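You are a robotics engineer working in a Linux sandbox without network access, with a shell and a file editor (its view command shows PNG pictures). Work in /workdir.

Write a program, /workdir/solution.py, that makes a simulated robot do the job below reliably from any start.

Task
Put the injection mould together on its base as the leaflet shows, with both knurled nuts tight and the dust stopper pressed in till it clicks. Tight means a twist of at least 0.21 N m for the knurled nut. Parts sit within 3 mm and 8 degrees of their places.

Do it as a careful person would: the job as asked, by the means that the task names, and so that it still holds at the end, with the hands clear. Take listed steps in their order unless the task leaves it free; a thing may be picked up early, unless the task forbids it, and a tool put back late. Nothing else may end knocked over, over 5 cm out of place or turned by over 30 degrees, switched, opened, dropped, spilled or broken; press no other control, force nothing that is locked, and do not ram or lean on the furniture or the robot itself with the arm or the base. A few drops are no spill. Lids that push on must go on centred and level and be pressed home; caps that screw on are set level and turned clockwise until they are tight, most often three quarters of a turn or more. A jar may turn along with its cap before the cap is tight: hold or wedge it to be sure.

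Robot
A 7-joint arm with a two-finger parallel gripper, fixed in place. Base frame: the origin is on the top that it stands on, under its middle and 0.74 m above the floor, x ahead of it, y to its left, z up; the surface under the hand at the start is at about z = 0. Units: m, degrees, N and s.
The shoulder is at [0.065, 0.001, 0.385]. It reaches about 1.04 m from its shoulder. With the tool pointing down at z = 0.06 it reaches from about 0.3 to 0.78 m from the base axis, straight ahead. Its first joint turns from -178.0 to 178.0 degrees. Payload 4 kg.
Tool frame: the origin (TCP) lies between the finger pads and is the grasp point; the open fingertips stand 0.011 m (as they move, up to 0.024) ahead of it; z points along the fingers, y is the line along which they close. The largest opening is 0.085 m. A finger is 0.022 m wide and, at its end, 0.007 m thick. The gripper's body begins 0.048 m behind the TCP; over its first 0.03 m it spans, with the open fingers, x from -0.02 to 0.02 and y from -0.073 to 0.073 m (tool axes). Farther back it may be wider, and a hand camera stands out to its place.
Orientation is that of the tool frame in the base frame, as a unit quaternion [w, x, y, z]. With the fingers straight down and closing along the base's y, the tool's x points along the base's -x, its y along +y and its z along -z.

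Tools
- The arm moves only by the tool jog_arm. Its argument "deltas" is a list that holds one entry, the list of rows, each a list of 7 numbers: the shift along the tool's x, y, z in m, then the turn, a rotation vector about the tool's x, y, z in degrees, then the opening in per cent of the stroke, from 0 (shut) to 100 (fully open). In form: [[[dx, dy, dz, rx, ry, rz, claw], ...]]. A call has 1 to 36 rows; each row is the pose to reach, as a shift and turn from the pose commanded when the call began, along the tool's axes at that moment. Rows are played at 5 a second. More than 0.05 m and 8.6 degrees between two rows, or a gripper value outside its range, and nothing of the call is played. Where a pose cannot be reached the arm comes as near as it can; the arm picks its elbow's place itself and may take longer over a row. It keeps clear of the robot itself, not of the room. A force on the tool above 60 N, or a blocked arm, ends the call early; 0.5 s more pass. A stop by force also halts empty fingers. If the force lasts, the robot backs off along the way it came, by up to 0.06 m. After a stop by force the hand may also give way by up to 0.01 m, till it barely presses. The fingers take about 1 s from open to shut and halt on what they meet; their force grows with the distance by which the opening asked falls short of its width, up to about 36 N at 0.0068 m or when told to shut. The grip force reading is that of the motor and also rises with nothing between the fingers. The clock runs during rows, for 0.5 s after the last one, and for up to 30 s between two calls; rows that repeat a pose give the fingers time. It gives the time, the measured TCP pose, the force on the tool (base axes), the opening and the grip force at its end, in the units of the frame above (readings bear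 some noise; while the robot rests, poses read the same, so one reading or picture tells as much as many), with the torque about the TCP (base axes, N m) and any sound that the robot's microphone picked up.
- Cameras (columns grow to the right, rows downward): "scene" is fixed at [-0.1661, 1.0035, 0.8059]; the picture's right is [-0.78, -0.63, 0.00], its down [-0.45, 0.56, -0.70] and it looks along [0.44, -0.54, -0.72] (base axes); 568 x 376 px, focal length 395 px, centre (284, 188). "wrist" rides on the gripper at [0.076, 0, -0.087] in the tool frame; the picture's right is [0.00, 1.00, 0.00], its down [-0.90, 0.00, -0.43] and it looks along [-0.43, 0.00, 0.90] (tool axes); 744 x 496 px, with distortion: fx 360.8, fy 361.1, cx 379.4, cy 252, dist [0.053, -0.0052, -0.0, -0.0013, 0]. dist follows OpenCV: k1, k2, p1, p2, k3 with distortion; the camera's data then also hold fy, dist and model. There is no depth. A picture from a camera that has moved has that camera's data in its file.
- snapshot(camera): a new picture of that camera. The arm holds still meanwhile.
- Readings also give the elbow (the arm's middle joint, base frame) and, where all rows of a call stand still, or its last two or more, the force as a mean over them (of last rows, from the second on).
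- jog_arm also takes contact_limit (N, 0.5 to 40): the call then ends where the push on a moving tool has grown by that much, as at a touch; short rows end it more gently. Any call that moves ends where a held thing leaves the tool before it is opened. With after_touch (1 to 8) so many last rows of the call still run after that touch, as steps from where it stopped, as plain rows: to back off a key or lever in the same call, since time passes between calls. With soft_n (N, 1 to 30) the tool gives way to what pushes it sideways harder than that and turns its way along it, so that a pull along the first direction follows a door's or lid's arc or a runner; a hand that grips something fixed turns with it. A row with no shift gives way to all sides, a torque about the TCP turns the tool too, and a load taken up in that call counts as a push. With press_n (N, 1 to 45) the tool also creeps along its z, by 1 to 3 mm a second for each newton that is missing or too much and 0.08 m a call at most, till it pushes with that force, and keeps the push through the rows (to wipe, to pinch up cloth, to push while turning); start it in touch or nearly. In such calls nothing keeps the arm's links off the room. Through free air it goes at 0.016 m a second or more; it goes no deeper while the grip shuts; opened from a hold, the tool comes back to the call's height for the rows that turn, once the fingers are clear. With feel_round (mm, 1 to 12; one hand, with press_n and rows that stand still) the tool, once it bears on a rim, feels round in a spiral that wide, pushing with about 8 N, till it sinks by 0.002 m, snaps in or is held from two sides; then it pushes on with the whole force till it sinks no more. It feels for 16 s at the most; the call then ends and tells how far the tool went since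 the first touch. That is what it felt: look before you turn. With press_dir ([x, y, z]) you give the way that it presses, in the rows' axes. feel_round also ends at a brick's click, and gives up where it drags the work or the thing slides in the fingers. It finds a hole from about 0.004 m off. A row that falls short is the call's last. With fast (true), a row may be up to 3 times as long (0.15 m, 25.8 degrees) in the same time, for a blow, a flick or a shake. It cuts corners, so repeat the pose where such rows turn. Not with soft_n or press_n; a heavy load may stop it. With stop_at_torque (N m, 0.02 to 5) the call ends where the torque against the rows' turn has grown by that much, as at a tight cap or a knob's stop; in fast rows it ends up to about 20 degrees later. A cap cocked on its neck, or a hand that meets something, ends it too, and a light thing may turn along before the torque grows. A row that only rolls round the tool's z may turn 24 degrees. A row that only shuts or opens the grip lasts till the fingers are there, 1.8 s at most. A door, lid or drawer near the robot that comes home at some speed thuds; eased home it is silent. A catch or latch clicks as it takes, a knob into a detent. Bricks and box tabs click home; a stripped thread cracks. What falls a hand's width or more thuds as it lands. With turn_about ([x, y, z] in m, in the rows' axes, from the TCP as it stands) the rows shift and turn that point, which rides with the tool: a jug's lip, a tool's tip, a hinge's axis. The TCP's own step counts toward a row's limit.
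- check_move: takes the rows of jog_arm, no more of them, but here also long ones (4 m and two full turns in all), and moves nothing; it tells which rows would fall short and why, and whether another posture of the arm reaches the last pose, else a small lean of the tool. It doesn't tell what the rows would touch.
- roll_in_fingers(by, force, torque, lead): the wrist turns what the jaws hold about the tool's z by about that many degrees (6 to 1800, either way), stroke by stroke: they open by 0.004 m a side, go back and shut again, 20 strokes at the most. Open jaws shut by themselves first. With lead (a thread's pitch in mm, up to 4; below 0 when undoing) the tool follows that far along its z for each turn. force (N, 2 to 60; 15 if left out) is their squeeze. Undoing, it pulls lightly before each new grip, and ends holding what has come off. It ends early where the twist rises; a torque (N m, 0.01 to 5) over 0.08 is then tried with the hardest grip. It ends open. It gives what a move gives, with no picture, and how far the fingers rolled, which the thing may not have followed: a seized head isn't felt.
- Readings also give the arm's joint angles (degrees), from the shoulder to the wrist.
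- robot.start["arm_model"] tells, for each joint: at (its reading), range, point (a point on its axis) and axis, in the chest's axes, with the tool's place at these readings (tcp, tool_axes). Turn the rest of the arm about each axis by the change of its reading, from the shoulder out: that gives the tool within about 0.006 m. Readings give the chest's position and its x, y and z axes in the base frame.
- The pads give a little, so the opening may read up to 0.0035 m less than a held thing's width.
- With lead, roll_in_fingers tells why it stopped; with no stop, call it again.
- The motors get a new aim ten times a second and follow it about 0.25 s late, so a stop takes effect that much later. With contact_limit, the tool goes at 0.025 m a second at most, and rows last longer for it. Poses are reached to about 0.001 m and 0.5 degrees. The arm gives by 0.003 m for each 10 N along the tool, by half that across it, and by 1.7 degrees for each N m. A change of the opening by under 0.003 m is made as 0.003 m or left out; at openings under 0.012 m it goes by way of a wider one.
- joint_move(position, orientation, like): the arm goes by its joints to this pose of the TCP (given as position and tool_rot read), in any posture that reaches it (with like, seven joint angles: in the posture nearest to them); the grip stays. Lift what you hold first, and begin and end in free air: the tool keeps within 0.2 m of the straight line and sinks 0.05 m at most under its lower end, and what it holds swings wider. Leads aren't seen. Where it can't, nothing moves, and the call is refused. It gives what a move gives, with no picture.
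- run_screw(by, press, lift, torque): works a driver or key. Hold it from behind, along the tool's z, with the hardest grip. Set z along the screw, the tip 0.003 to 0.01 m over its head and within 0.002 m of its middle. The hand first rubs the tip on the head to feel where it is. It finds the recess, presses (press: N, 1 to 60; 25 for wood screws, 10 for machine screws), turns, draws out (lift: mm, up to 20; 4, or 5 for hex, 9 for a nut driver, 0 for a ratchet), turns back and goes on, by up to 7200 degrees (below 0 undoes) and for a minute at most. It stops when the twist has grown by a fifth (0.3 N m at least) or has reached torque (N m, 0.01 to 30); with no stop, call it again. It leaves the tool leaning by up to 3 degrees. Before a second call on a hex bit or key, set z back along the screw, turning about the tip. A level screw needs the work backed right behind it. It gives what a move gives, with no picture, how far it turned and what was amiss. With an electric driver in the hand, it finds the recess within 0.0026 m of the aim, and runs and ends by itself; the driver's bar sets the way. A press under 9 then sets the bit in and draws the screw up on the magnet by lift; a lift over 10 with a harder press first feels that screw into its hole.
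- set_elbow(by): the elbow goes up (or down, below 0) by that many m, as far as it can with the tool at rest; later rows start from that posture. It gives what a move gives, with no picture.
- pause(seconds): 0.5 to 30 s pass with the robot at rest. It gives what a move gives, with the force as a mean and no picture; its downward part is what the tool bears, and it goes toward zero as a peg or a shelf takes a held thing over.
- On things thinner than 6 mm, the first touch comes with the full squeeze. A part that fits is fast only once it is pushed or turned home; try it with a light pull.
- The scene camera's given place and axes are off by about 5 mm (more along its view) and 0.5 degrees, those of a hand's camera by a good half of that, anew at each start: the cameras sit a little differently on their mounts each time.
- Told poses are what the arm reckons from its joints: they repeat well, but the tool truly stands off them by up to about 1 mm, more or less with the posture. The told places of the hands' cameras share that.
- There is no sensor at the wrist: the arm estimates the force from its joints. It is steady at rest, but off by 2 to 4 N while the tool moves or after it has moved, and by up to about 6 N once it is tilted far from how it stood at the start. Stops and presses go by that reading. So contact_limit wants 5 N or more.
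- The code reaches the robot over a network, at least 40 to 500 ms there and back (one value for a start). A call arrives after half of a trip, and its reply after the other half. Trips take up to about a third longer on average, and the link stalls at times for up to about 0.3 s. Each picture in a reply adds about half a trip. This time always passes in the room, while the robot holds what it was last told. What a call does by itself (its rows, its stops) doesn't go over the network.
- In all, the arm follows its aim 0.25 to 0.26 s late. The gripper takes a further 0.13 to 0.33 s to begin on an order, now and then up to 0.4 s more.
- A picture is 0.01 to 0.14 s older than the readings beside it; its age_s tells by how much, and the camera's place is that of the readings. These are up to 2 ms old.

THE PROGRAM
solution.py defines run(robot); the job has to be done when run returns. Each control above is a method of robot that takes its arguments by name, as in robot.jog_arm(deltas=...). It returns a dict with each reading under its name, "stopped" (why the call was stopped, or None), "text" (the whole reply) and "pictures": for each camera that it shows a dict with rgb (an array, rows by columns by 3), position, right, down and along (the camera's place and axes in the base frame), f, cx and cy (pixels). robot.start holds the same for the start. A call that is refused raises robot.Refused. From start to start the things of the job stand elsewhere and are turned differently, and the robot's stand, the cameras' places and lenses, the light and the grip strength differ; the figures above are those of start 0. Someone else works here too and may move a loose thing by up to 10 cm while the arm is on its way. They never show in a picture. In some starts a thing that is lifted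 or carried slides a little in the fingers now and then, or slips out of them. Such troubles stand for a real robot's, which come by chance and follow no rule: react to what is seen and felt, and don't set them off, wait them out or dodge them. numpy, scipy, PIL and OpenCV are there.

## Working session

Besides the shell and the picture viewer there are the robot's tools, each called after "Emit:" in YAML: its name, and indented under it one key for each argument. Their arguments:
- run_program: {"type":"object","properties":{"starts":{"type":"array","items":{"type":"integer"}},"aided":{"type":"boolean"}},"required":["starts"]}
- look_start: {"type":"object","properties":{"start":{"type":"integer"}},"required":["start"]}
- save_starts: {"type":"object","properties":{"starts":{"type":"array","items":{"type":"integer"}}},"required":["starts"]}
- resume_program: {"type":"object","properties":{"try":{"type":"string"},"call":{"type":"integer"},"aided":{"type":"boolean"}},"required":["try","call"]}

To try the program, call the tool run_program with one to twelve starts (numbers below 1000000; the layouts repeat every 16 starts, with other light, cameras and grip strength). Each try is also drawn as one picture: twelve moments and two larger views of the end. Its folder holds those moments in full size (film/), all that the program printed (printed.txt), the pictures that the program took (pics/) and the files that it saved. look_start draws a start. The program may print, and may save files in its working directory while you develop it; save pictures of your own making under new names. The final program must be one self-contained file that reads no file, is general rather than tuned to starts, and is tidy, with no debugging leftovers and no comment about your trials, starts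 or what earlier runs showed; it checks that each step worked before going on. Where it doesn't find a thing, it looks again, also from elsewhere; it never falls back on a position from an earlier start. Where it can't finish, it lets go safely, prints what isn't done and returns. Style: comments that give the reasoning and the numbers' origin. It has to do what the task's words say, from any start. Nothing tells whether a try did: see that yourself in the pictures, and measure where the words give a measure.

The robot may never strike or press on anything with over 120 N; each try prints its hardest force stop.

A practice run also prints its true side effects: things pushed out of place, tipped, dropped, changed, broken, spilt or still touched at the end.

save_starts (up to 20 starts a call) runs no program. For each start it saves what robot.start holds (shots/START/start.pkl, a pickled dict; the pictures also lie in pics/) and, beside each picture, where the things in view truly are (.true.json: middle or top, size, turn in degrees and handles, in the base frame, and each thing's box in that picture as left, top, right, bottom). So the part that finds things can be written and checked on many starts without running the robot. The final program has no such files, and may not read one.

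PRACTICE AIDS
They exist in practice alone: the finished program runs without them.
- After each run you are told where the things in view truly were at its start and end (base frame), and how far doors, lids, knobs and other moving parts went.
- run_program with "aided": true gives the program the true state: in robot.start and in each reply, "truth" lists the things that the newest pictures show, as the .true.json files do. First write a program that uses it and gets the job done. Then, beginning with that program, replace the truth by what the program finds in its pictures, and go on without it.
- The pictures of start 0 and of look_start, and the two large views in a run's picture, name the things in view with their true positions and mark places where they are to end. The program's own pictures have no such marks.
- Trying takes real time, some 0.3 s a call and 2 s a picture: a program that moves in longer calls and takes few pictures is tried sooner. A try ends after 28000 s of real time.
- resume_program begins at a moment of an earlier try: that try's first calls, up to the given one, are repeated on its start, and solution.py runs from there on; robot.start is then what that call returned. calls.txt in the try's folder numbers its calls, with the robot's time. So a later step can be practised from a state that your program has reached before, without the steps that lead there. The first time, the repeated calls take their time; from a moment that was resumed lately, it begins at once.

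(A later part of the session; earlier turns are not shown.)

```bash
cd /workdir && ls && wc -l src/*.py dev/*.py && cat src/a_geom.py src/b_shape.py src/c_parts.py src/d_hand.py
```

```text
dev
pics
runs
shots
solution.py
src
start0
   58 src/a_geom.py
  135 src/b_shape.py
   59 src/c_parts.py
   28 src/d_hand.py
  203 src/e_fit.py
  162 src/f_find.py
  122 src/g_arm.py
  116 src/h_plan.py
  309 src/i_job.py
   17 dev/build.py
   13 dev/crop.py
   15 dev/e1.py
   23 dev/e2.py
   14 dev/e3.py
   20 dev/e4.py
   22 dev/e5.py
   31 dev/eng.py
   30 dev/hooks.py
   73 dev/lib0.py
   18 dev/m1.py
   12 dev/m2.py
   25 dev/m3.py
   11 dev/m4.py
   18 dev/m5.py
   15 dev/m6.py
   15 dev/m7.py
   19 dev/m8.py
   14 dev/mont.py
   11 dev/rect.py
   17 dev/v.py
 1625 total
import collections
import dataclasses
import functools
import itertools

import cv2
import numpy as np
from scipy.spatial.transform import Rotation

# ---------------------------------------------------------------------------------------------
# Frames. Lengths are in mm and angles in degrees; a pose is a 4 x 4 matrix.
# ---------------------------------------------------------------------------------------------
UP = np.array([0.0, 0.0, 1.0])


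def frame(place=(0, 0, 0), axes=None):
    pose = np.eye(4)
    pose[:3, 3] = place
    if axes is not None:
        pose[:3, :3] = axes
    return pose


def shift(x=0.0, y=0.0, z=0.0):
    return frame((x, y, z))


def turn(x=0.0, y=0.0, z=0.0):
    """The turn by the rotation vector (x, y, z)."""
    return frame(axes=cv2.Rodrigues(np.radians([x, y, z], dtype=float))[0])


def turn_of(pose):
    return Rotation.from_matrix(pose[:3, :3]).as_rotvec(degrees=True)


def inv(pose):
    return frame(-pose[:3, :3].T @ pose[:3, 3], pose[:3, :3].T)


def apply(pose, points):
    return np.asarray(points, float) @ pose[:3, :3].T + pose[:3, 3]


def norm(vectors):
    return np.linalg.norm(vectors, axis=-1)


def yaw_of(pose):
    return np.degrees(np.arctan2(pose[1, 0], pose[0, 0]))


def angle(a, b):
    return np.degrees(np.arctan2(norm(np.cross(a, b)), np.dot(a, b)))


def wrap(degrees, period=360.0):
    return (degrees + period / 2) % period - period / 2


# ---------------------------------------------------------------------------------------------
# Shapes: boxes and cylinders that stand along their own z, with the edges that a camera sees.
# ---------------------------------------------------------------------------------------------
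def box(length, width, z0, z1, x=0.0, y=0.0):
    return (x, y, (z0 + z1) / 2, length / 2, width / 2, (z1 - z0) / 2, 0)


def rod(diameter, z0, z1, x=0.0, y=0.0):
    return (x, y, (z0 + z1) / 2, diameter / 2, diameter / 2, (z1 - z0) / 2, 1)


def line(a, b, step, weight=1.0):
    """Edge samples, one a row: place (3), direction (3), weight."""
    a, b = np.array(a, float), np.array(b, float)
    count = max(2, round(norm(b - a) / step))
    share = (np.arange(count)[:, None] + 0.5) / count
    return np.c_[a + share * (b - a), np.tile((b - a) / norm(b - a), (count, 1)), [weight] * count]


def circle(diameter, z, x=0.0, y=0.0, weight=1.0):
    phase = np.linspace(0, 2 * np.pi, int(np.clip(1.6 * diameter, 12, 48)), endpoint=False)
    c, s, level = np.cos(phase), np.sin(phase), np.zeros_like(phase)
    return np.c_[x + c * diameter / 2, y + s * diameter / 2, level + z, -s, c, level, level + weight]


def oblong(length, width, z, x=0.0, y=0.0, weight=1.0):
    corners = [(x + i * length / 2, y + j * width / 2, z) for i, j in ((1, 1), (-1, 1), (-1, -1), (1, -1))]
    step = np.clip((length + width) / 40, 2, 5)
    return np.vstack([line(corners[k - 1], corners[k], step, weight) for k in range(4)])


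class Shape:
    """Solids (for hiding and for clearance) and marks, the rims of holes and pockets."""
    FAINT = 0.3  # weight of side and foot edges: the metal sides mirror the table

    def __init__(self, solids, marks=()):
        self.solids, self.marks = np.array(solids, float), marks
        self.cages = []
        for x, y, z, a, b, h, is_rod in solids:
            edges = [circle(2 * a, level, x, y, weight) if is_rod else oblong(2 * a, 2 * b, level, x, y, weight)
                     for level, weight in ((z + h, 1.0), (z - h, self.FAINT))]
            if not is_rod:
                edges += [line((x + i, y + j, z - h), (x + i, y + j, z + h), 5, self.FAINT)
                          for i in (a, -a) for j in (b, -b)]
            self.cages.append(np.vstack(edges))
        self.edges = np.vstack([*self.cages, *marks])
        hoops = [circle(2 * a, level, x, y) for x, y, z, a, _, h, is_rod in solids if is_rod and a > 28
                 for level in np.arange(z - h + 20, z + h, 20)]
        self.points = np.vstack([*self.cages, *hoops])[:, :3]
        self.low = (self.solids[:, :3] - self.solids[:, 3:6]).min(0)
        self.high = (self.solids[:, :3] + self.solids[:, 3:6]).max(0)
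        self.middle = (self.low + self.high) / 2
        self.radius = norm(self.high - self.middle)

    def outline(self, eye):
        """The edge samples that can be seen from eye, with the flanks of the cylinders."""
        edges = [self.edges]
        for x, y, z, r, _, h, _ in self.solids[self.solids[:, 6] > 0]:
            distance = np.hypot(eye[0] - x, eye[1] - y)
            if distance > 1.5 * r:
                for side in (1, -1):
                    phase = np.arctan2(eye[1] - y, eye[0] - x) + side * np.arccos(r / distance)
                    u, v = x + r * np.cos(phase), y + r * np.sin(phase)
                    edges.append(line((u, v, z - h), (u, v, z + h), np.clip(h / 5, 1.5, 3), 0.6))
        edges = np.vstack(edges)
        return edges[~self.hides(edges[:, :3], eye, -0.15)]

    def hides(self, points, eye, grow=0.0):
        """Which of the points lie behind or in a solid, seen from eye."""
        start = points[:, None] - self.solids[:, :3]
        way = (eye - points)[:, None] + 1e-9
        half = self.solids[:, 3:6] + grow
        one, two = (-half - start) / way, (half - start) / way
        enter, leave = np.minimum(one, two).max(2), np.maximum(one, two).min(2)
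        square = (way[..., :2] ** 2).sum(2)
        nearest = -(start[..., :2] * way[..., :2]).sum(2) / square
        chord = nearest ** 2 - ((start[..., :2] ** 2).sum(2) - half[:, 0] ** 2) / square
        root, is_rod = np.sqrt(np.maximum(chord, 0)), self.solids[:, 6] > 0
        enter = np.where(is_rod, np.maximum(enter, nearest - root), enter)
        leave = np.where(is_rod, np.minimum(leave, nearest - root + 2 * root), leave)
        return (np.maximum(enter, 0) < np.minimum(leave, 1)).any(1)

    def distance(self, points):
        """How far each point is from the nearest solid; below zero inside."""
        off = np.abs(points[:, None] - self.solids[:, :3])
        out = off - self.solids[:, 3:6]
        is_rod = self.solids[:, 6] > 0
        out[:, is_rod, 0] = norm(off[:, is_rod, :2]) - self.solids[is_rod, 3]
        out[:, is_rod, 1] = -1e3
        return (norm(np.maximum(out, 0)) + np.minimum(out.max(2), 0)).min(1)


class Thing:
    def __init__(self, kind, pose, shape=None):
        self.kind, self.pose, self.shape = kind, pose, shape or SHAPES[kind]
        self.merit = 0.0

    @property
    def middle(self):
        return apply(self.pose, self.shape.middle)

    @property
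    def lean(self):
        return angle(self.pose[:3, 2], UP)

    @property
    def lowest(self):
        return apply(self.pose, self.shape.points)[:, 2].min()


def gap(one, others, most=20.0):
    """The least distance from a thing to the others, up to most; below zero where they overlap."""
    for other in others:
        if norm(one.middle - other.middle) < one.shape.radius + other.shape.radius + most:
            for body, probe in ((one, other), (other, one)):
                points = apply(inv(body.pose) @ probe.pose, probe.shape.points)
                rim = max(most, 0)
                points = points[((points > body.shape.low - rim) & (points < body.shape.high + rim)).all(1)]
                if len(points):
                    most = min(most, body.shape.distance(points).min())
                if most < -5:
                    return most
    return most


def joined(things):
    """Things that are square with the first of them, as one."""
    solids, marks = [], []
    for thing in things:
        place = (inv(things[0].pose) @ thing.pose)[:3, 3]
        solids += [solid + np.r_[place, np.zeros(4)] for solid in thing.shape.solids]
        marks += [mark + np.r_[place, np.zeros(4)] for mark in thing.shape.marks]
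    return Thing(things[0].kind, things[0].pose, Shape(solids, marks))


# ---------------------------------------------------------------------------------------------
# The parts, as measured with the hand's camera. Each stands on z = 0, long side along x.
# ---------------------------------------------------------------------------------------------
POSTS, GUIDES, POCKETS = (-70, 70), (-44, 44), (-20, 20)
PINS = [(x, y) for x in POCKETS for y in (-11, 11)]
RACK_HOLES = (-110, -70, -30, 10)

SHAPES = {
    "base": Shape([box(205.4, 89.8, 0, 18.7)]  # up to the chamfer; the top is at 20
                  + [rod(12, 20, 107, x) for x in POSTS] + [rod(6, 107, 121, x) for x in POSTS]
                  + [rod(8, 20, 68, x) for x in GUIDES]
                  + [rod(10, 20, 24, x, y) for x in (-93, 93) for y in (-36, 36)]),
    "rack": Shape([box(260, 44, 0, 24)],
                  [circle(12.8, 24, x) for x in (*RACK_HOLES, 60)] + [circle(7.9, 24, 112)]),
    "spacer": Shape([box(26, 56, 0, 52)], [circle(12.8, 52)]),
    "ejector": Shape([box(110, 56, 0, 12)],
                     [circle(8.8, 12, x) for x in GUIDES] + [circle(12.6, 12, x, y) for x, y in PINS]),
    "pin": Shape([rod(12, 0, 5), rod(6, 5, 73), rod(4.2, 73, 76)]),
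    "retainer": Shape([box(110, 56, 0, 10)],
                      [circle(8.8, 10, x) for x in GUIDES] + [circle(7.1, 10, x, y) for x, y in PINS]),
    "spring": Shape([rod(16, 0, 29.2)], [circle(8.8, 29.2)]),
    "core": Shape([box(166, 56, 0, 20)],
                  [circle(12.6, 20, x) for x in POSTS] + [oblong(26.8, 40.8, 20, x) for x in POCKETS]),
    "insert": Shape([box(26, 40, 0, 11), box(20.6, 35, 11, 20)], [circle(7.2, 20, 0, y) for y in (-11, 11)]),
    "cavity": Shape([box(166, 56, 0, 18)], [circle(12.6, 18, x) for x in (0, *POSTS)]),
    "nut": Shape([rod(29.7, 0, 16)], [circle(8.5, 16)]),
    "bush": Shape([rod(12, 0, 18), rod(26, 18, 34)], [circle(7.6, 34)]),
    "ring": Shape([rod(52, 0, 12)], [circle(26.9, 12)]),
    "stopper": Shape([rod(7, 0, 8), rod(19.7, 8, 20)]),
    "leaflet": Shape([box(420, 297, -12, 0)]),
    "prop": Shape([box(440, 330, 0, 5, y=100)]),  # the leaflet's prop and the strip behind it
    # The robot's own foot, column, plate, pole and first link.
    "stand": Shape([rod(240, 0, 15), rod(210, 15, 73), box(210, 346, 73, 103, 16, 43),
                    rod(60, 103, 900, -55, 168), rod(110, 103, 450, 60, 0)]),
}


def resting(kind, tip_x=0.0, tip_y=0.0):
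    """The pose of a part that is tipped so and rests on the table with its middle over the origin."""
    shape, tipped = SHAPES[kind], turn(tip_x, tip_y)
    x, y, _ = apply(tipped, shape.middle)
    return shift(-x, -y, -apply(tipped, shape.points)[:, 2].min()) @ tipped


# How each kind can come to rest. A headed part also lies on its head's rim and its other end.
RESTS = {kind: [resting(kind, *tip) for tip in tips] for kind, tips in {
    "base": [()], "rack": [()], "ejector": [()], "retainer": [()], "core": [()], "cavity": [()],
    "ring": [()], "leaflet": [(59, 0)],
    "spacer": [(), (90, 0), (0, 90)],
    "insert": [(), (90, 0), (0, 90), (180, 0)],
    "pin": [(), (0, 93)],
    "spring": [(), (0, 90)],
    "nut": [(), (0, 90)],
    "bush": [(), (0, 69), (0, 90), (0, 180)],
    "stopper": [(), (0, 20), (0, 52), (0, 90), (0, 180)],
}.items()}
ROUND = ("pin", "spring", "nut", "bush", "ring", "stopper")


# ---------------------------------------------------------------------------------------------
# The hand, in the tool frame, as measured in side views.
# ---------------------------------------------------------------------------------------------
def fingertip(opening):
    """How far the fingertips stand ahead of the TCP: they swing on links 57 mm long."""
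    return np.sqrt(57.15 ** 2 - (opening / 2 - 5.2) ** 2) - 32.3


WRIST = [rod(78, -330, -103),
         box(24, 36, -122, -85, x=-43),    # fitting opposite the camera
         box(34, 30, -115, -86, x=82),     # camera
         box(32, 12, -126, -103, x=54),    # its bracket
         box(46, 94, -172, -140, x=58)]    # housing on the wrist


@functools.lru_cache(None)
def hand_shape(opening, with_wrist=False):
    tip, inner = fingertip(opening), opening / 2
    solids = [box(39, 60, -103, -48), box(39, 146, -95, -62)]
    for side in (1, -1):
        solids += [box(22, 7.5, tip - 7, tip, y=side * (inner + 3.75)),
                   box(22, 13, tip - 40, tip - 7, y=side * (inner + 6.5)),
                   box(30, 32, tip - 56, tip - 39, y=side * (inner + 15.5)),
                   box(39, 10 + 0.55 * inner, -64, tip - 50, y=side * (9 + 0.725 * inner)),
                   box(24, 34, -64, tip - 50, y=side * (inner + 29))]
    return Shape(solids + WRIST * with_wrist)
```

```bash
cd /workdir && cat src/g_arm.py src/h_plan.py
```

```text
# ---------------------------------------------------------------------------------------------
# The arm. Its sizes are those of robot.start["arm_model"].
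# ---------------------------------------------------------------------------------------------
SHOULDER = np.array([60.0, 0.0, 385.0])
HAND_LENGTH = 309.5     # from the wrist joint to the TCP
STROKE = 85.0
DOWN = turn(x=180)      # fingers down, camera toward +x
ROW_MM, ROW_DEGREES = 44.0, 7.5  # a little under what jog_arm takes


def stance(pose):
    """A tool pose in terms that suit the arm: the wrist's distance and bearing from the shoulder,
    the TCP's height, the swing from straight down (two numbers), and the twist about the tool,
    which is zero with the camera away from the robot and is about the last joint's angle."""
    x, y, _ = pose[:3, 3] - HAND_LENGTH * pose[:3, 2] - SHOULDER
    bearing = np.degrees(np.arctan2(y, x))
    local = turn(z=-bearing) @ pose
    axis = np.cross(-UP, local[:3, 2])
    swing = axis / (norm(axis) + 1e-12) * angle(-UP, local[:3, 2])
    return np.array([np.hypot(x, y), bearing, pose[2, 3], *swing[:2], yaw_of(turn(*-swing) @ local)])


def pose_of(stance):
    distance, bearing, height, swing_x, swing_y, twist = stance
    pose = turn(z=bearing) @ turn(swing_x, swing_y) @ turn(z=twist) @ DOWN
    pose[:3, 3] = SHOULDER + apply(turn(z=bearing), (distance, 0, 0)) + HAND_LENGTH * pose[:3, 2]
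    pose[2, 3] = height
    return pose


def reachable(pose):
    """The elbow's range lets the wrist be 243 to 735 mm from the shoulder; the last joint turns
    175 degrees either way. Both are kept with a margin."""
    distance, bearing, height, _, _, twist = stance(pose)
    stretch = np.hypot(distance, height - HAND_LENGTH * pose[2, 2] - SHOULDER[2])
    return distance > 255 and stretch < 728 and abs(twist) < 160 and abs(bearing) < 150


def straight(start, end, step=ROW_MM):
    """Poses along the straight way from start (left out) to end."""
    spin = turn_of(inv(start) @ end)
    way = end[:3, 3] - start[:3, 3]
    count = int(max(norm(way) / step, norm(spin) / ROW_DEGREES)) + 1
    return [shift(*way * k / count) @ start @ turn(*spin * k / count) for k in range(1, count + 1)]


def sweep(start, end):
    """Poses from one stance (left out) to another: the way that the joints would take."""
    count = 1
    while True:
        poses = [pose_of(start + (end - start) * k / count) for k in range(count + 1)]
        steps = [inv(a) @ b for a, b in zip(poses, poses[1:])]
        excess = max(max(norm(s[:3, 3]) / ROW_MM, norm(turn_of(s)) / ROW_DEGREES) for s in steps)
        if excess <= 1:
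            return poses[1:]
        count = int(count * excess) + 1


class Arm:
    def __init__(self, robot):
        self.robot, self.mount, self.opening = robot, Mount(), STROKE
        self.read(robot.start)

    def read(self, reply):
        """Each move starts from the pose as measured, which takes out the arm's lag and sag."""
        w, x, y, z = reply["tool_rot"]
        self.pose = frame(1000 * np.array(reply["position"]), Rotation.from_quat([x, y, z, w]).as_matrix())
        self.reply, self.width = reply, 1000 * reply["width"]
        log_reply(self)  # DEV
        return reply

    @property
    def stance(self):
        """As stance(), but with the twist counted the way round that the wrist is really wound."""
        now = stance(self.pose)
        *_, roll, bend, last = self.reply["joint angles"]
        wound = last + roll * np.cos(np.radians(bend))
        now[5] = wound + wrap(now[5] - wound)
        return now

    def rows(self, poses):
        steps = [inv(self.pose) @ pose for pose in poses]
        return [[[*map(float, step[:3, 3] / 1000), *map(float, turn_of(step)), 100 * self.opening / STROKE]
                 for step in steps]]

    def play(self, poses, **options):
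        """Goes through the poses; false if it was stopped or fell short."""
        for first in range(0, len(poses), 22):  # 22 rows turn by less than half a turn
            part = poses[first:first + 22]
            self.read(self.robot.jog_arm(deltas=self.rows(part + part[-1:]), **options))
            miss = inv(self.pose) @ part[-1]
            if self.reply["stopped"] or norm(miss[:3, 3]) > 5.5 or norm(turn_of(miss)) > 1.0 + 2 * (first + 22 >= len(poses)):
                return False
        return True

    def go(self, pose, step=ROW_MM, **options):
        return self.play(straight(self.pose, pose, step), **options)

    def settle(self, pose, within=0.4):
        """The joints stick a little: asks again for what is missing."""
        for _ in range(3):
            if norm(pose[:3, 3] - self.pose[:3, 3]) > within:
                log('      . settle', pose[:3, 3] - self.pose[:3, 3])  # DEV
                self.go(pose)

    def set_fingers(self, opening):
        self.opening = float(np.clip(opening, 0, STROKE))
        self.read(self.robot.jog_arm(deltas=self.rows([self.pose] * 3)))

    def raise_elbow(self):
        """The arm lets its elbow sink sideways over time, which eats up the wrist's range."""
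        wrist = self.pose[:3, 3] - HAND_LENGTH * self.pose[:3, 2] - SHOULDER
        elbow = 1000 * np.array(self.reply["elbow"]) - SHOULDER
        if angle(np.cross(wrist, elbow), np.cross(wrist, UP)) > 20:
            self.read(self.robot.set_elbow(by=0.3))

    def look(self):
        data = self.robot.snapshot(camera="wrist")["pictures"]["wrist"]
        keep_picture(self, data)  # DEV
        return Picture(data, self.mount, self.pose, self.width)


# ---------------------------------------------------------------------------------------------
# Planning grips.
# ---------------------------------------------------------------------------------------------
# For each kind, best first: the height of the pinch on the part, how far the fingertips reach
# past it, the yaw of the tool on the part, and the width there. The tips stay 2 mm or more above
# the table or a shoulder, and the palm above the posts and pins.
PINCHES = {
    "spacer": [(46, 6, 0, 56), (46, 6, 90, 26), (26, 6, 0, 56), (26, 6, 90, 26)],
    "insert": [(16, 3, 0, 35), (16, 3, 90, 20.6), (7, 3, 0, 40), (7, 3, 90, 26)],
    "ejector": [(6, 3.5, 0, 56)], "retainer": [(5, 2.3, 0, 56)],
    "core": [(10, 7, 0, 56)], "cavity": [(9, 6, 0, 56)],
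    "pin": [(67, 5, 0, 6)], "spring": [(24, 6, 0, 16), (14, 4, 0, 16)], "nut": [(8, 5, 0, 29.4)],
    "bush": [(26, 5, 0, 26)], "ring": [(6, 3.5, 0, 52)], "stopper": [(14, 3.5, 0, 19.7)],
}
EITHER_WAY_UP = ("spacer", "spring", "nut")
STEEPEST = 52   # at a larger lean of the tool the wrist comes down on the table
HOVER = 70      # the camera's axis crosses the tool's about so far ahead of the TCP


@dataclasses.dataclass
class Plan:
    tool: np.ndarray    # the tool's pose in the part's frame
    width: float
    pick: np.ndarray = None   # the part's pose where it is taken and where it is put, each
    put: np.ndarray = None    # turned within the part's symmetry to suit the grip
    pick_opening: float = 0.0
    put_opening: float = 0.0


def hand_at(pose, opening):
    return Thing("hand", pose, hand_shape(round(opening), True))


def alike(kind, pose):
    """The poses in which the part would look and fit the same."""
    step = 180
    if kind in ROUND:
        across = np.cross(UP, pose[:3, 2])
        if norm(across) < 0.15:
            step = 15
        else:  # its y is laid level, for the fingers to close along
            across /= norm(across)
            pose = frame(pose[:3, 3], np.c_[np.cross(across, pose[:3, 2]), across, pose[:3, 2]])
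    poses = [pose @ turn(z=yaw) for yaw in range(0, 360, step)]
    if kind in EITHER_WAY_UP and pose[2, 2] < 0.5:
        poses += [other @ shift(z=SHAPES[kind].high[2]) @ turn(y=180) for other in poses]
    return poses


def grips(kind, lean):
    """The ways to hold a part that leans so far, as (cost, tool pose in its frame, width)."""
    found = []
    for (rank, (height, depth, yaw, width)), tilt, shallower, aside in itertools.product(
            enumerate(PINCHES[kind]), np.arange(-135, 136, 7.5), (0, 2), (0, 2.5, -2.5, 6.5, -6.5)):
        if abs(abs(tilt) - lean) <= STEEPEST:
            tool = (shift(z=height) @ turn(z=yaw) @ turn(y=tilt) @ DOWN
                    @ shift(aside, 0, depth - shallower - fingertip(width)))
            found.append((abs(tilt) / 8 + 1.5 * rank + shallower + abs(aside) / 3, tool, width))
    return sorted(found, key=lambda grip: grip[0])


def best_stand(poses, tool, width, things, steepest, short=0.0, spares=(12, 6)):
    """Of the part's poses, that in which the hand best gets in and out, with the opening for it.

    short: so far above its place the part may be let go, if the hand cannot follow further.
    """
    choices = []
    for pose in poses:
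        hand = shift(z=short) @ pose @ tool
        if (abs(hand[2, 1]) < 0.15 and angle(hand[:3, 2], -UP) < steepest + 0.5
                and reachable(hand) and reachable(hand @ shift(z=-HOVER)) and reachable(shift(z=120) @ hand)):
            choices.append((max(abs(stance(hand)[5]) - 60, 0) / 25 + abs(stance(hand)[5]) / 200, pose, hand))
    best = None
    for cost, pose, hand in sorted(choices, key=lambda choice: choice[0]):
        if hand_at(hand, width).lowest < 1.2 + short:
            continue
        for spare in spares:
            if best and best[0] <= cost + (spares[0] - spare) / 4:
                break
            room = 8.0
            for back in (0, 8, 16, 30, 50, HOVER):
                room = gap(hand_at(hand @ shift(z=-back), width + spare), things, room)
                if room > 1.5 and back:
                    room = gap(hand_at(shift(z=back) @ hand, width), things, room)
                if room <= 1.5:
                    break
            total = cost + (spares[0] - spare) / 4 + (8 - room)
            if room > 1.5 and not (best and best[0] <= total):
                best = (total, pose, width + spare)
    return best


def plan_move(part, goals, things, steepest=STEEPEST, skew=0):
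    """The best grip that takes the part from where it is to one of the goals, or None.

    skew: the fingers come so many degrees askew, and turn the part as they shut.
    """
    others = [thing for thing in things if thing is not part]
    picks, puts = alike(part.kind, part.pose), [pose for goal in goals for pose in alike(part.kind, goal)]
    spares = (12, 6)
    if skew:
        picks = [shift(*part.middle) @ turn(z=side * skew) @ shift(*-part.middle) @ pose for pose in picks for side in (1, -1)]
        spares = (9 + 0.65 * skew,)
    model, best = Thing(part.kind, np.eye(4)), None
    for cost, tool, width in grips(part.kind, min(angle(pose[:3, 2], UP) for pose in picks)):
        if best and cost > min(best[0], best[2] + 3):
            break
        if gap(hand_at(tool, width + 1.5), [model], 1.0) < 0.1:
            continue
        pick = best_stand(picks, tool, width, others, STEEPEST, spares=spares)
        put = pick and best_stand(puts, tool, width, others, steepest, 2.5)
        if put and not (best and best[0] <= cost + pick[0] + put[0]):
            best = (cost + pick[0] + put[0], Plan(tool, width, pick[1], put[1], pick[2], put[2]), best[2] if best else cost)
```

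```bash
cd /workdir && cat src/i_job.py dev/hooks.py dev/build.py dev/l.sh dev/v.py
```

```text
# ---------------------------------------------------------------------------------------------
# The job.
# ---------------------------------------------------------------------------------------------
# The leaflet's steps: the part, the part that locates it, and its seat in the base's frame.
STEPS = ([("spacer", "base", (x, 0, 20)) for x in POSTS] + [("ejector", "base", (0, 0, 20))]
         + [("pin", "ejector", (x, y, 26)) for x, y in PINS] + [("retainer", "base", (0, 0, 32))]
         + [("spring", "base", (x, 0, 42)) for x in GUIDES] + [("core", "base", (0, 0, 72))]
         + [("insert", "core", (x, 0, 82)) for x in POCKETS] + [("cavity", "base", (0, 0, 92))]
         + [("nut", "base", (x, 0, 110)) for x in POSTS] + [("bush", "cavity", (0, 0, 92))]
         + [("ring", "bush", (0, 0, 110)), ("stopper", "bush", (0, 0, 118))])
NEEDED = collections.Counter([kind for kind, _, _ in STEPS] + ["base", "rack"])


class Trouble(Exception):
    """A move did not work out; the step can be tried again."""


class Job:
    def __init__(self, robot):
        self.robot, self.arm = robot, Arm(robot)
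        self.things = [Thing("stand", np.eye(4))]
        self.mould = []      # the base and the parts on it
        self.racked = {}     # the pins in the rack, with their holes
        self.pictures = []
        self.held, self.grip = None, None  # the part in the fingers, and its pose in the tool's frame

    def known(self, kind):
        return [thing for thing in self.things if thing.kind == kind]

    def loose(self, kind):
        return [thing for thing in self.known(kind) if thing not in self.mould]

    # ----- moving about -----

    def room(self, pose, most):
        """The free space round the hand and what it holds, with the tool at this pose."""
        others = [thing for thing in self.things if thing is not self.held]
        movers = [hand_at(pose, self.arm.width)]
        if self.held:
            movers.append(Thing(self.held.kind, pose @ self.grip))
        return min(min(gap(mover, others, most), mover.lowest - 40) for mover in movers)

    def travel(self, goal):
        """Up as far as is needed to clear everything, across, and down to the goal."""
        start, end = self.arm.stance, stance(goal)
        if norm((inv(self.arm.pose) @ goal)[:3, 3]) < 12 and abs(start[5] - end[5]) < 10:
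            poses = straight(self.arm.pose, goal)
        else:
            for height in np.arange(min(start[2], end[2]), 480, 15):
                up, over = start.copy(), end.copy()
                up[2], over[2] = max(start[2], height), max(end[2], height)
                across = sweep(up, over)
                if all(self.room(pose, 15) > 12 for pose in [pose_of(up), *across]):
                    break
            poses = sweep(start, up) * int(up[2] > start[2]) + across + sweep(over, end) * int(over[2] > end[2])
        if not self.arm.play(poses):
            raise Trouble("the arm did not get there")
        self.arm.raise_elbow()

    def look(self):
        picture = self.arm.look()
        if self.held:
            self.held.pose = self.arm.pose @ self.grip
        return picture

    # ----- finding things -----

    def survey(self):
        """Two arcs of views over the part of the table that the scene camera faces."""
        scene = Picture(self.robot.start["pictures"]["scene"])
        x, y, _ = scene.on_level(scene.centre)[0] - SHOULDER
        bearing = np.degrees(np.arctan2(y, x))
        arcs = [[(reach, np.clip(bearing + off, -100, 100), height, 0, swing, 0) for off in offs]
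                for reach, height, swing, offs in ((280, 310, -10, (-70, -35, 0, 35, 70)),
                                                   (385, 340, -35, (56, 28, 0, -28, -56)))]
        if self.arm.stance[1] > bearing:
            arcs = [arc[::-1] for arc in arcs]
        pictures = []
        for view in arcs[0] + arcs[1]:
            self.travel(pose_of(view))
            pictures.append(self.look())
        return pictures

    def take_stock(self):
        scene = Picture(self.robot.start["pictures"]["scene"])
        self.set_leaflet(scene)
        self.pictures = pictures = self.survey()
        self.arm.mount.learn_table(pictures)
        fixed = list(self.things)
        for picture in pictures:
            scan(picture, [picture], self.things, 0.4, ("blue", "red", "wood"))
            picture.guesses.clear()
        marks = [thing for thing in self.things if thing.kind in ("cavity", "ejector", "rack")]
        self.things = fixed + marks
        fit(marks, pictures, ON_TABLE, fixed, (8, 6, 4, 3, 2, 1.5), mount=self.arm.mount)
        fit(marks, [scene], [0.01] * 6, fixed, (6, 5, 4, 3, 2, 1.5), mount=scene.mount)
        self.set_leaflet(scene)
        for least in (0.55, 0.42, 0.3):
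            for picture in pictures:
                scan(picture, pictures, self.things, least)
        base = max(self.known("base"), key=lambda thing: thing.merit)
        self.mould = [base]
        rack = max(self.known("rack"), key=lambda thing: thing.merit)
        self.racked = {Thing("pin", rack.pose @ shift(x, 0, 10)): x for x in RACK_HOLES}
        self.things += list(self.racked)
        log_things(self.things)  # DEV
        # Close views from all sides fix the base, and the camera's seat on the hand.
        close = []
        views = [base.pose @ turn(z=yaw) @ shift(-20, 0, 190) @ DOWN for yaw in (0, 90, 180, 270)]
        for view in sorted(filter(reachable, views), key=lambda view: stance(view)[5]):
            self.travel(view)
            close.append(self.look())
        marks = [thing for thing in self.things if thing.kind in ("base", "cavity", "ejector", "core", "retainer", "ring")]
        marks = [thing for thing in marks if all(view_of(thing, picture, self.things) < 0.6 or has_colour(thing, picture, self.things) > 0.5 for picture in close)]
        quality = fit(marks, close + pictures, (3, 3, 0.3, 0.03, 0.03, 3), self.things, (4, 3, 2, 2, 1.5), mount=self.arm.mount)
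        log('calibrated', np.round(quality, 2), self.arm.mount.error[:3, 3], turn_of(self.arm.mount.error), base.pose[:3, 3], turn_of(base.pose))  # DEV
        self.pictures += close

    def set_leaflet(self, scene):
        leaflet = find_leaflet(scene)
        if leaflet:
            self.things = [thing for thing in self.things if thing.kind not in ("leaflet", "prop")]
            self.things += [leaflet, Thing("prop", leaflet.pose @ inv(RESTS["leaflet"][0]))]

    def refit(self, thing, picture):
        """Fits a loose thing anew; false if it is no longer there."""
        play = (3, 3, 0.2, 0.2, 0.2, 3) if thing.lean < 5 else (3, 3, 0.7, 3, 3, 6)
        before = thing.pose  # DEV
        edges = fit([thing], [picture], play, self.things, (6, 4, 3, 2, 1.5))[0]
        thing.merit = edges * min(1, 2 * has_colour(thing, picture, self.things))
        log('   refit', desc(thing), 'edges', round(edges, 2), 'moved', thing.pose[:3, 3] - before[:3, 3])  # DEV
        return thing.merit > 0.27

    def update(self, picture):
        """Brings what is known up to date with a new picture: things may have been moved."""
        for thing in list(self.things):
            if (thing.kind in COLOUR_OF and thing not in self.mould and thing not in self.racked
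                    and view_of(thing, picture, self.things) > (0.4 if thing.kind == "rack" else 0.7)):
                if not self.refit(thing, picture):
                    self.things.remove(thing)
        scan(picture, [picture], self.things, 0.4)
        for pin, x in self.racked.items():
            for rack in self.known("rack"):
                pin.pose = rack.pose @ shift(x, 0, 10)

    def fit_mould(self, picture):
        whole = joined(self.mould)
        before = whole.pose
        quality = fit([whole], [picture], (0.7, 0.7, 0.3, 0.1, 0.1, 0.3), self.things_but(self.mould), (3, 2, 1.5, 1.5))[0]
        log('   mould', round(quality, 2), (inv(before) @ whole.pose)[:3, 3], turn_of(inv(before) @ whole.pose))  # DEV
        return whole.pose @ inv(before)

    def things_but(self, left_out):
        return [thing for thing in self.things if thing not in left_out]

    def fit_held(self, picture):
        before = self.grip  # DEV
        quality = fit([self.held], [picture], (1.5, 0.5, 0.4, 0.3, 1.5, 0.5), self.things, axes=self.arm.pose[:3, :3])[0]
        self.grip = inv(self.arm.pose) @ self.held.pose
        log('   held', round(quality, 2), self.grip[:3, 3], 'moved', self.grip[:3, 3] - before[:3, 3], turn_of(self.grip @ inv(before)))  # DEV
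        show(picture, [self.held], self.things)  # DEV
        return quality

    # ----- handling parts -----

    def free_spots(self, part):
        """Bare places on the table, within easy reach, nearest to the part first."""
        spots = []
        others = self.things_but([part])
        ring = apply(np.eye(4), circle(2 * part.shape.radius + 40, 0)[::3, :3])
        for reach, bearing in itertools.product(range(360, 660, 30), range(-100, 101, 5)):
            spot = apply(turn(z=bearing), (reach, 0, 0)) + SHOULDER * (1, 1, 0)
            if all(other.shape.distance(apply(inv(other.pose), [spot + 10 * UP]))[0] > part.shape.radius + 40 for other in others):
                if any(picture.sees(spot + ring).all() and picture.sample(picture.project([spot + ring]), picture.coloured("table").astype(np.uint8)).all()
                       for picture in self.pictures):
                    spots.append(spot)
        return sorted(spots, key=lambda spot: norm(spot - part.middle))

    def plan(self, part, seat):
        """A move straight to the seat if there is one, else to where the part can be taken better."""
        plan = plan_move(part, [seat], self.things, 0 if part.kind == "nut" else STEEPEST)
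        if plan:
            return plan, True
        for spot in self.free_spots(part)[:3]:
            goals = [shift(*spot) @ turn(z=yaw) for yaw in ([0] if part.kind in ROUND else range(0, 180, 30))]
            goals = [goal for goal in goals if plan_move(Thing(part.kind, goal), [seat], self.things_but([part]), 0)]
            for skew in (0,) if part.kind in ROUND else (0, 15, 30):
                plan = goals and plan_move(part, goals, self.things, skew=skew)
                if plan:
                    return plan, False
        raise Trouble(f"no way to take hold of the {part.kind}")

    def pick(self, kind, seat):
        arm = self.arm
        arm.set_fingers(STROKE)
        looked = False
        for _ in range(5):
            if not self.loose(kind):
                raise Trouble(f"no {kind} in sight")
            part = max(self.loose(kind), key=lambda thing: (thing.merit > 0.4, -norm(thing.middle - arm.pose[:3, 3])))
            plan, direct = self.plan(part, seat)
            target = plan.pick @ plan.tool
            hover = target @ shift(z=-HOVER)
            log(' plan', desc(part), 'direct', direct, 'stance', stance(target), 'put', stance(plan.put @ plan.tool), plan.width, plan.pick_opening, plan.put_opening)  # DEV
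            if looked and norm(hover[:3, 3] - arm.pose[:3, 3]) < 25:
                break
            self.travel(hover)
            picture = self.look()
            self.update(picture)
            show(picture, [part], self.things)  # DEV
            looked = True
        arm.opening = plan.pick_opening
        self.travel(hover)
        arm.set_fingers(plan.pick_opening)
        if not (arm.go(target @ shift(z=-6), 5, contact_limit=10) and arm.go(target, 2, contact_limit=10)):
            arm.go(hover)
            raise Trouble(f"something is in the way to the {kind}")
        arm.set_fingers(0)
        grip = inv(arm.pose) @ plan.pick
        log('   grasp', arm.width, 'off', grip[:3, 3] - inv(plan.tool)[:3, 3])  # DEV
        if abs(arm.width - plan.width + 1) > 3.5:
            arm.set_fingers(plan.pick_opening)
            arm.go(hover)
            raise Trouble(f"the fingers missed the {kind}")
        # The fingers have centred the part and turned it square with them.
        self.grip = inv(plan.tool)
        self.grip[[0, 2], 3] = grip[[0, 2], 3]
        self.held = part
        self.racked.pop(part, None)
        arm.go(shift(z=20) @ arm.pose, 5)
        arm.go(shift(z=30) @ arm.pose)
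        self.fit_held(self.look())
        return plan, direct

    def release(self, plan):
        arm = self.arm
        self.held.pose = arm.pose @ self.grip
        self.held = None
        arm.set_fingers(plan.put_opening)
        arm.go(arm.pose @ shift(z=-20), 7)
        arm.go(arm.pose @ shift(z=20 - HOVER))

    def put(self, plan, direct):
        arm, part = self.arm, self.held
        goal = plan.put
        lift = next(lift for lift in range(15, 200, 3) if gap(Thing(part.kind, shift(z=lift) @ goal), self.things_but([part])) > 7 or lift > 190)
        self.travel(shift(z=lift + 15) @ goal @ inv(self.grip))
        arm.go(shift(z=lift) @ goal @ inv(self.grip))
        picture = self.look()
        self.fit_held(picture)
        if direct:
            goal = self.fit_mould(picture) @ goal
            show(picture, [joined(self.mould)], [part])  # DEV
        arm.go(shift(z=lift - 3) @ goal @ inv(self.grip))
        arm.settle(shift(z=lift - 3) @ goal @ inv(self.grip))
        log('   aligned', (inv(goal) @ arm.pose @ self.grip)[:3, 3], turn_of(inv(goal) @ arm.pose @ self.grip))  # DEV
        hops = [(0, 0), (0, 0)] + [(0.6 * np.cos(k * 2.4) * (1 + k / 5), 0.6 * np.sin(k * 2.4) * (1 + k / 5)) for k in range(8)]
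        for hop in hops:
            aim = shift(*hop) @ goal @ inv(self.grip)
            off = inv(goal) @ arm.pose @ self.grip
            if off[2, 3] < lift - 5:
                arm.go(shift(z=off[2, 3] + 2.5) @ aim)
            arm.go(shift(z=-3) @ aim, 2.5, contact_limit=10)
            off = inv(goal) @ arm.pose @ self.grip
            log('   down', np.round(hop, 1), off[:3, 3], turn_of(off), bool(arm.reply["stopped"]))  # DEV
            if off[2, 3] < 3 or part.kind in ("nut", "stopper"):
                break
        else:
            self.fit_held(self.look())
            raise SystemExit("stuck")
        if direct and part.kind == "nut":
            for _ in range(3):
                arm.read(self.robot.roll_in_fingers(by=1800, force=30, torque=0.3, lead=1.0))
                log(arm.reply["text"])  # DEV
                if arm.reply["stopped"]:
                    break
        if direct and part.kind == 'stopper':
            arm.play([arm.pose] * 10, press_n=30)
        self.release(plan)
        if direct:
            part.pose = plan.put
            self.mould.append(part)
            arm.set_fingers(STROKE)
            picture = self.look()
            moved = self.fit_mould(picture)
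            seen = Thing(part.kind, moved @ part.pose)
            quality = fit([seen], [picture], (0.4, 0.4, 2, 0.5, 0.5, 0.5), self.things_but([part]))[0]
            off = inv(moved @ part.pose) @ seen.pose
            log('   seated', round(quality, 2), off[:3, 3], turn_of(off))  # DEV
            show(picture, [seen], self.things_but([part]))  # DEV

    def run(self):
        if not self.mould:
            self.take_stock()
        for kind, _, place in STEPS[len(self.mould) - 1:]:
            save_state(self)  # DEV
            log('=====', kind, place)  # DEV
            direct = False
            while not direct:
                plan, direct = self.pick(kind, self.mould[0].pose @ shift(*place))
                self.put(plan, direct)


def run(robot):
    job = Job(robot)
    load_state(job)  # DEV
    job.run()
import pickle, time as _time, traceback as _tb
np.set_printoptions(precision=2,suppress=True,linewidth=220)
_LOG=open('log.txt','w'); _N=[0,0]
def log(*a): print(*a,file=_LOG,flush=True)
def DBG(*a): pass
def desc(t): return f"{t.kind:8s} {t.middle[0]:6.1f} {t.middle[1]:6.1f} {t.middle[2]:5.1f} yaw {yaw_of(t.pose):4.0f} tilt {t.lean:3.0f} m {t.merit:.2f}"
def log_things(T):
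    for t in T: log('  thing',desc(t))
_STD=('time','position','tool_rot','ft_force','wrist_torque','width','grasp_force','joint angles','elbow','chest position','chest axes','mean force',"joints allow a turn about the tool's z of")
def log_reply(arm):
    r=arm.reply; extra=[l for l in r['text'].split('\n') if l.split(':')[0] not in _STD]
    log(f"      . t {r['time']:.1f} p {arm.pose[:3,3].round(1)} F {r['ft_force']} T {r.get('wrist_torque')} w {arm.width:.1f} g {r['grasp_force']} q {np.round(r['joint angles']).astype(int)}",'|'.join(extra))
def keep_picture(arm,data):
    _N[0]+=1; d=dict(data); d['rgb']=cv2.imencode('.png',np.asarray(data['rgb']))[1] if 0 else None
    pickle.dump((d,arm.pose,arm.width,arm.mount.error,arm.mount.table),open(f'p{_N[0]:03d}.pkl','wb')); log('      . picture',_N[0])
def show(p,things,others=()):
    _N[1]+=1
    pickle.dump((_N[0],[(t.kind,t.pose,t.shape.solids,t.shape.marks) for t in things],[(t.kind,t.pose) for t in others if t not in things],p.mount.error),open(f'v{_N[1]:03d}.pkl','wb')); log('      . view',_N[1])
def save_state(job):
    T=job.things
    pickle.dump(([(t.kind,t.pose,t.merit) for t in T],[T.index(t) for t in job.mould],{T.index(t):x for t,x in job.racked.items()},job.arm.mount.error,job.arm.mount.table,job.arm.reply['time'],[(p.told,p.focal,p.centre,p.lens,p.tool,np.packbits(p.coloured('table')[::4,::4])) for p in job.pictures]),open(f'state{len(job.mould)-1:02d}.pkl','wb'))
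def load_state(job):
    if STATE:
        L,m,r,job.arm.mount.error,job.arm.mount.table,_,*PP=pickle.loads(STATE)
        job.things=[Thing(k,p) for k,p,_ in L]
        for t,l in zip(job.things,L): t.merit=l[2]
        job.mould=[job.things[i] for i in m]; job.racked={job.things[i]:x for i,x in r.items()}
        for told,f,c,lens,tool,m in (PP[0] if PP else []):
            p=Picture(dict(rgb=np.zeros((496,744,3)),position=told[:3,3]/1000,right=told[:3,0],down=told[:3,1],along=told[:3,2],f=f[0],fy=f[1],cx=c[0],cy=c[1],dist=lens),job.arm.mount,tool)
            p.masks['table']=np.unpackbits(m)[:124*186].reshape(124,186).repeat(4,0).repeat(4,1)>0; job.pictures.append(p)
import glob,sys,re,pickle
src=''.join(open(f).read() for f in sorted(glob.glob('/workdir/src/[a-z]_*.py')))
if sys.argv[1:]==['final']:
    src=''.join(l for l in src.splitlines(True) if not l.rstrip().endswith('# DEV'))
else:
    st=None
    if sys.argv[1:]:
        st=open(f'/workdir/runs/{sys.argv[1]}/state{int(sys.argv[2]):02d}.pkl','rb').read(); t=pickle.loads(st)[5]
        print('time',t); print(''.join(l for l in open(f'/workdir/runs/{sys.argv[1]}/calls.txt') if any(abs(float(x)-t)<1.0 for x in re.findall(r'\d+\.\d+',l)[:1]))[:900])
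    src+='\n'+open('/workdir/dev/hooks.py').read()+f'\nSTATE={st!r}\n'
    src+='''
_run=run
def run(robot):
    try: _run(robot)
    except BaseException: log(_tb.format_exc()); print(_tb.format_exc()[-400:])
'''
open('/workdir/solution.py','w').write(src)
#!/bin/bash
# brief log
grep -v '^      \. \|refit\|^ plan\|thing ' /workdir/runs/$1/log.txt | tr -s ' ' | cut -c1-${2:-150}
exec(open('/workdir/dev/eng.py').read())
# v.py run cols size items...   item: vN (overlay crop), VN (overlay whole), pN (plain picture)
run=sys.argv[1]; cols=int(sys.argv[2]); size=int(sys.argv[3]); d=f'/workdir/runs/{run}'
def pic(n,err=None):
    data,tool,w,e,tb=pickle.load(open(f'{d}/p{n:03d}.pkl','rb')); M=Mount(); M.error=e if err is None else err; M.table=tb
    F=sorted(glob.glob(f'{d}/pics/*_wrist.json')); F=[f for f in F if not f.endswith('/000_wrist.json')]
    data['rgb']=cv2.imread(F[n-1].replace('.json','.png'))[:,:,::-1]
    return Picture(data,M,tool,w)
def item(a):
    n=int(a[1:])
    if a[0]=='p': im=draw(pic(n),[],s=1)
    else:
        k,T,O,e=pickle.load(open(f'{d}/v{n:03d}.pkl','rb')); p=pic(k,e)
        T=[Thing(a_,b,Shape(c,m)) for a_,b,c,m in T]; O=[Thing(*o) for o in O]
        im=draw(p,T,O,s=3,box=size) if a[0]=='v' else draw(p,T+[o for o in O if o.kind!='stand'],s=2)
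    k=size/max(im.shape[:2]); im=cv2.resize(im,None,fx=k,fy=k,interpolation=cv2.INTER_AREA); cv2.putText(im,a,(3,14),0,.5,(0,0,255),1); return im
if __name__=='__main__' and sys.argv[4:]: mont([item(a) for a in sys.argv[4:]],cols)
```

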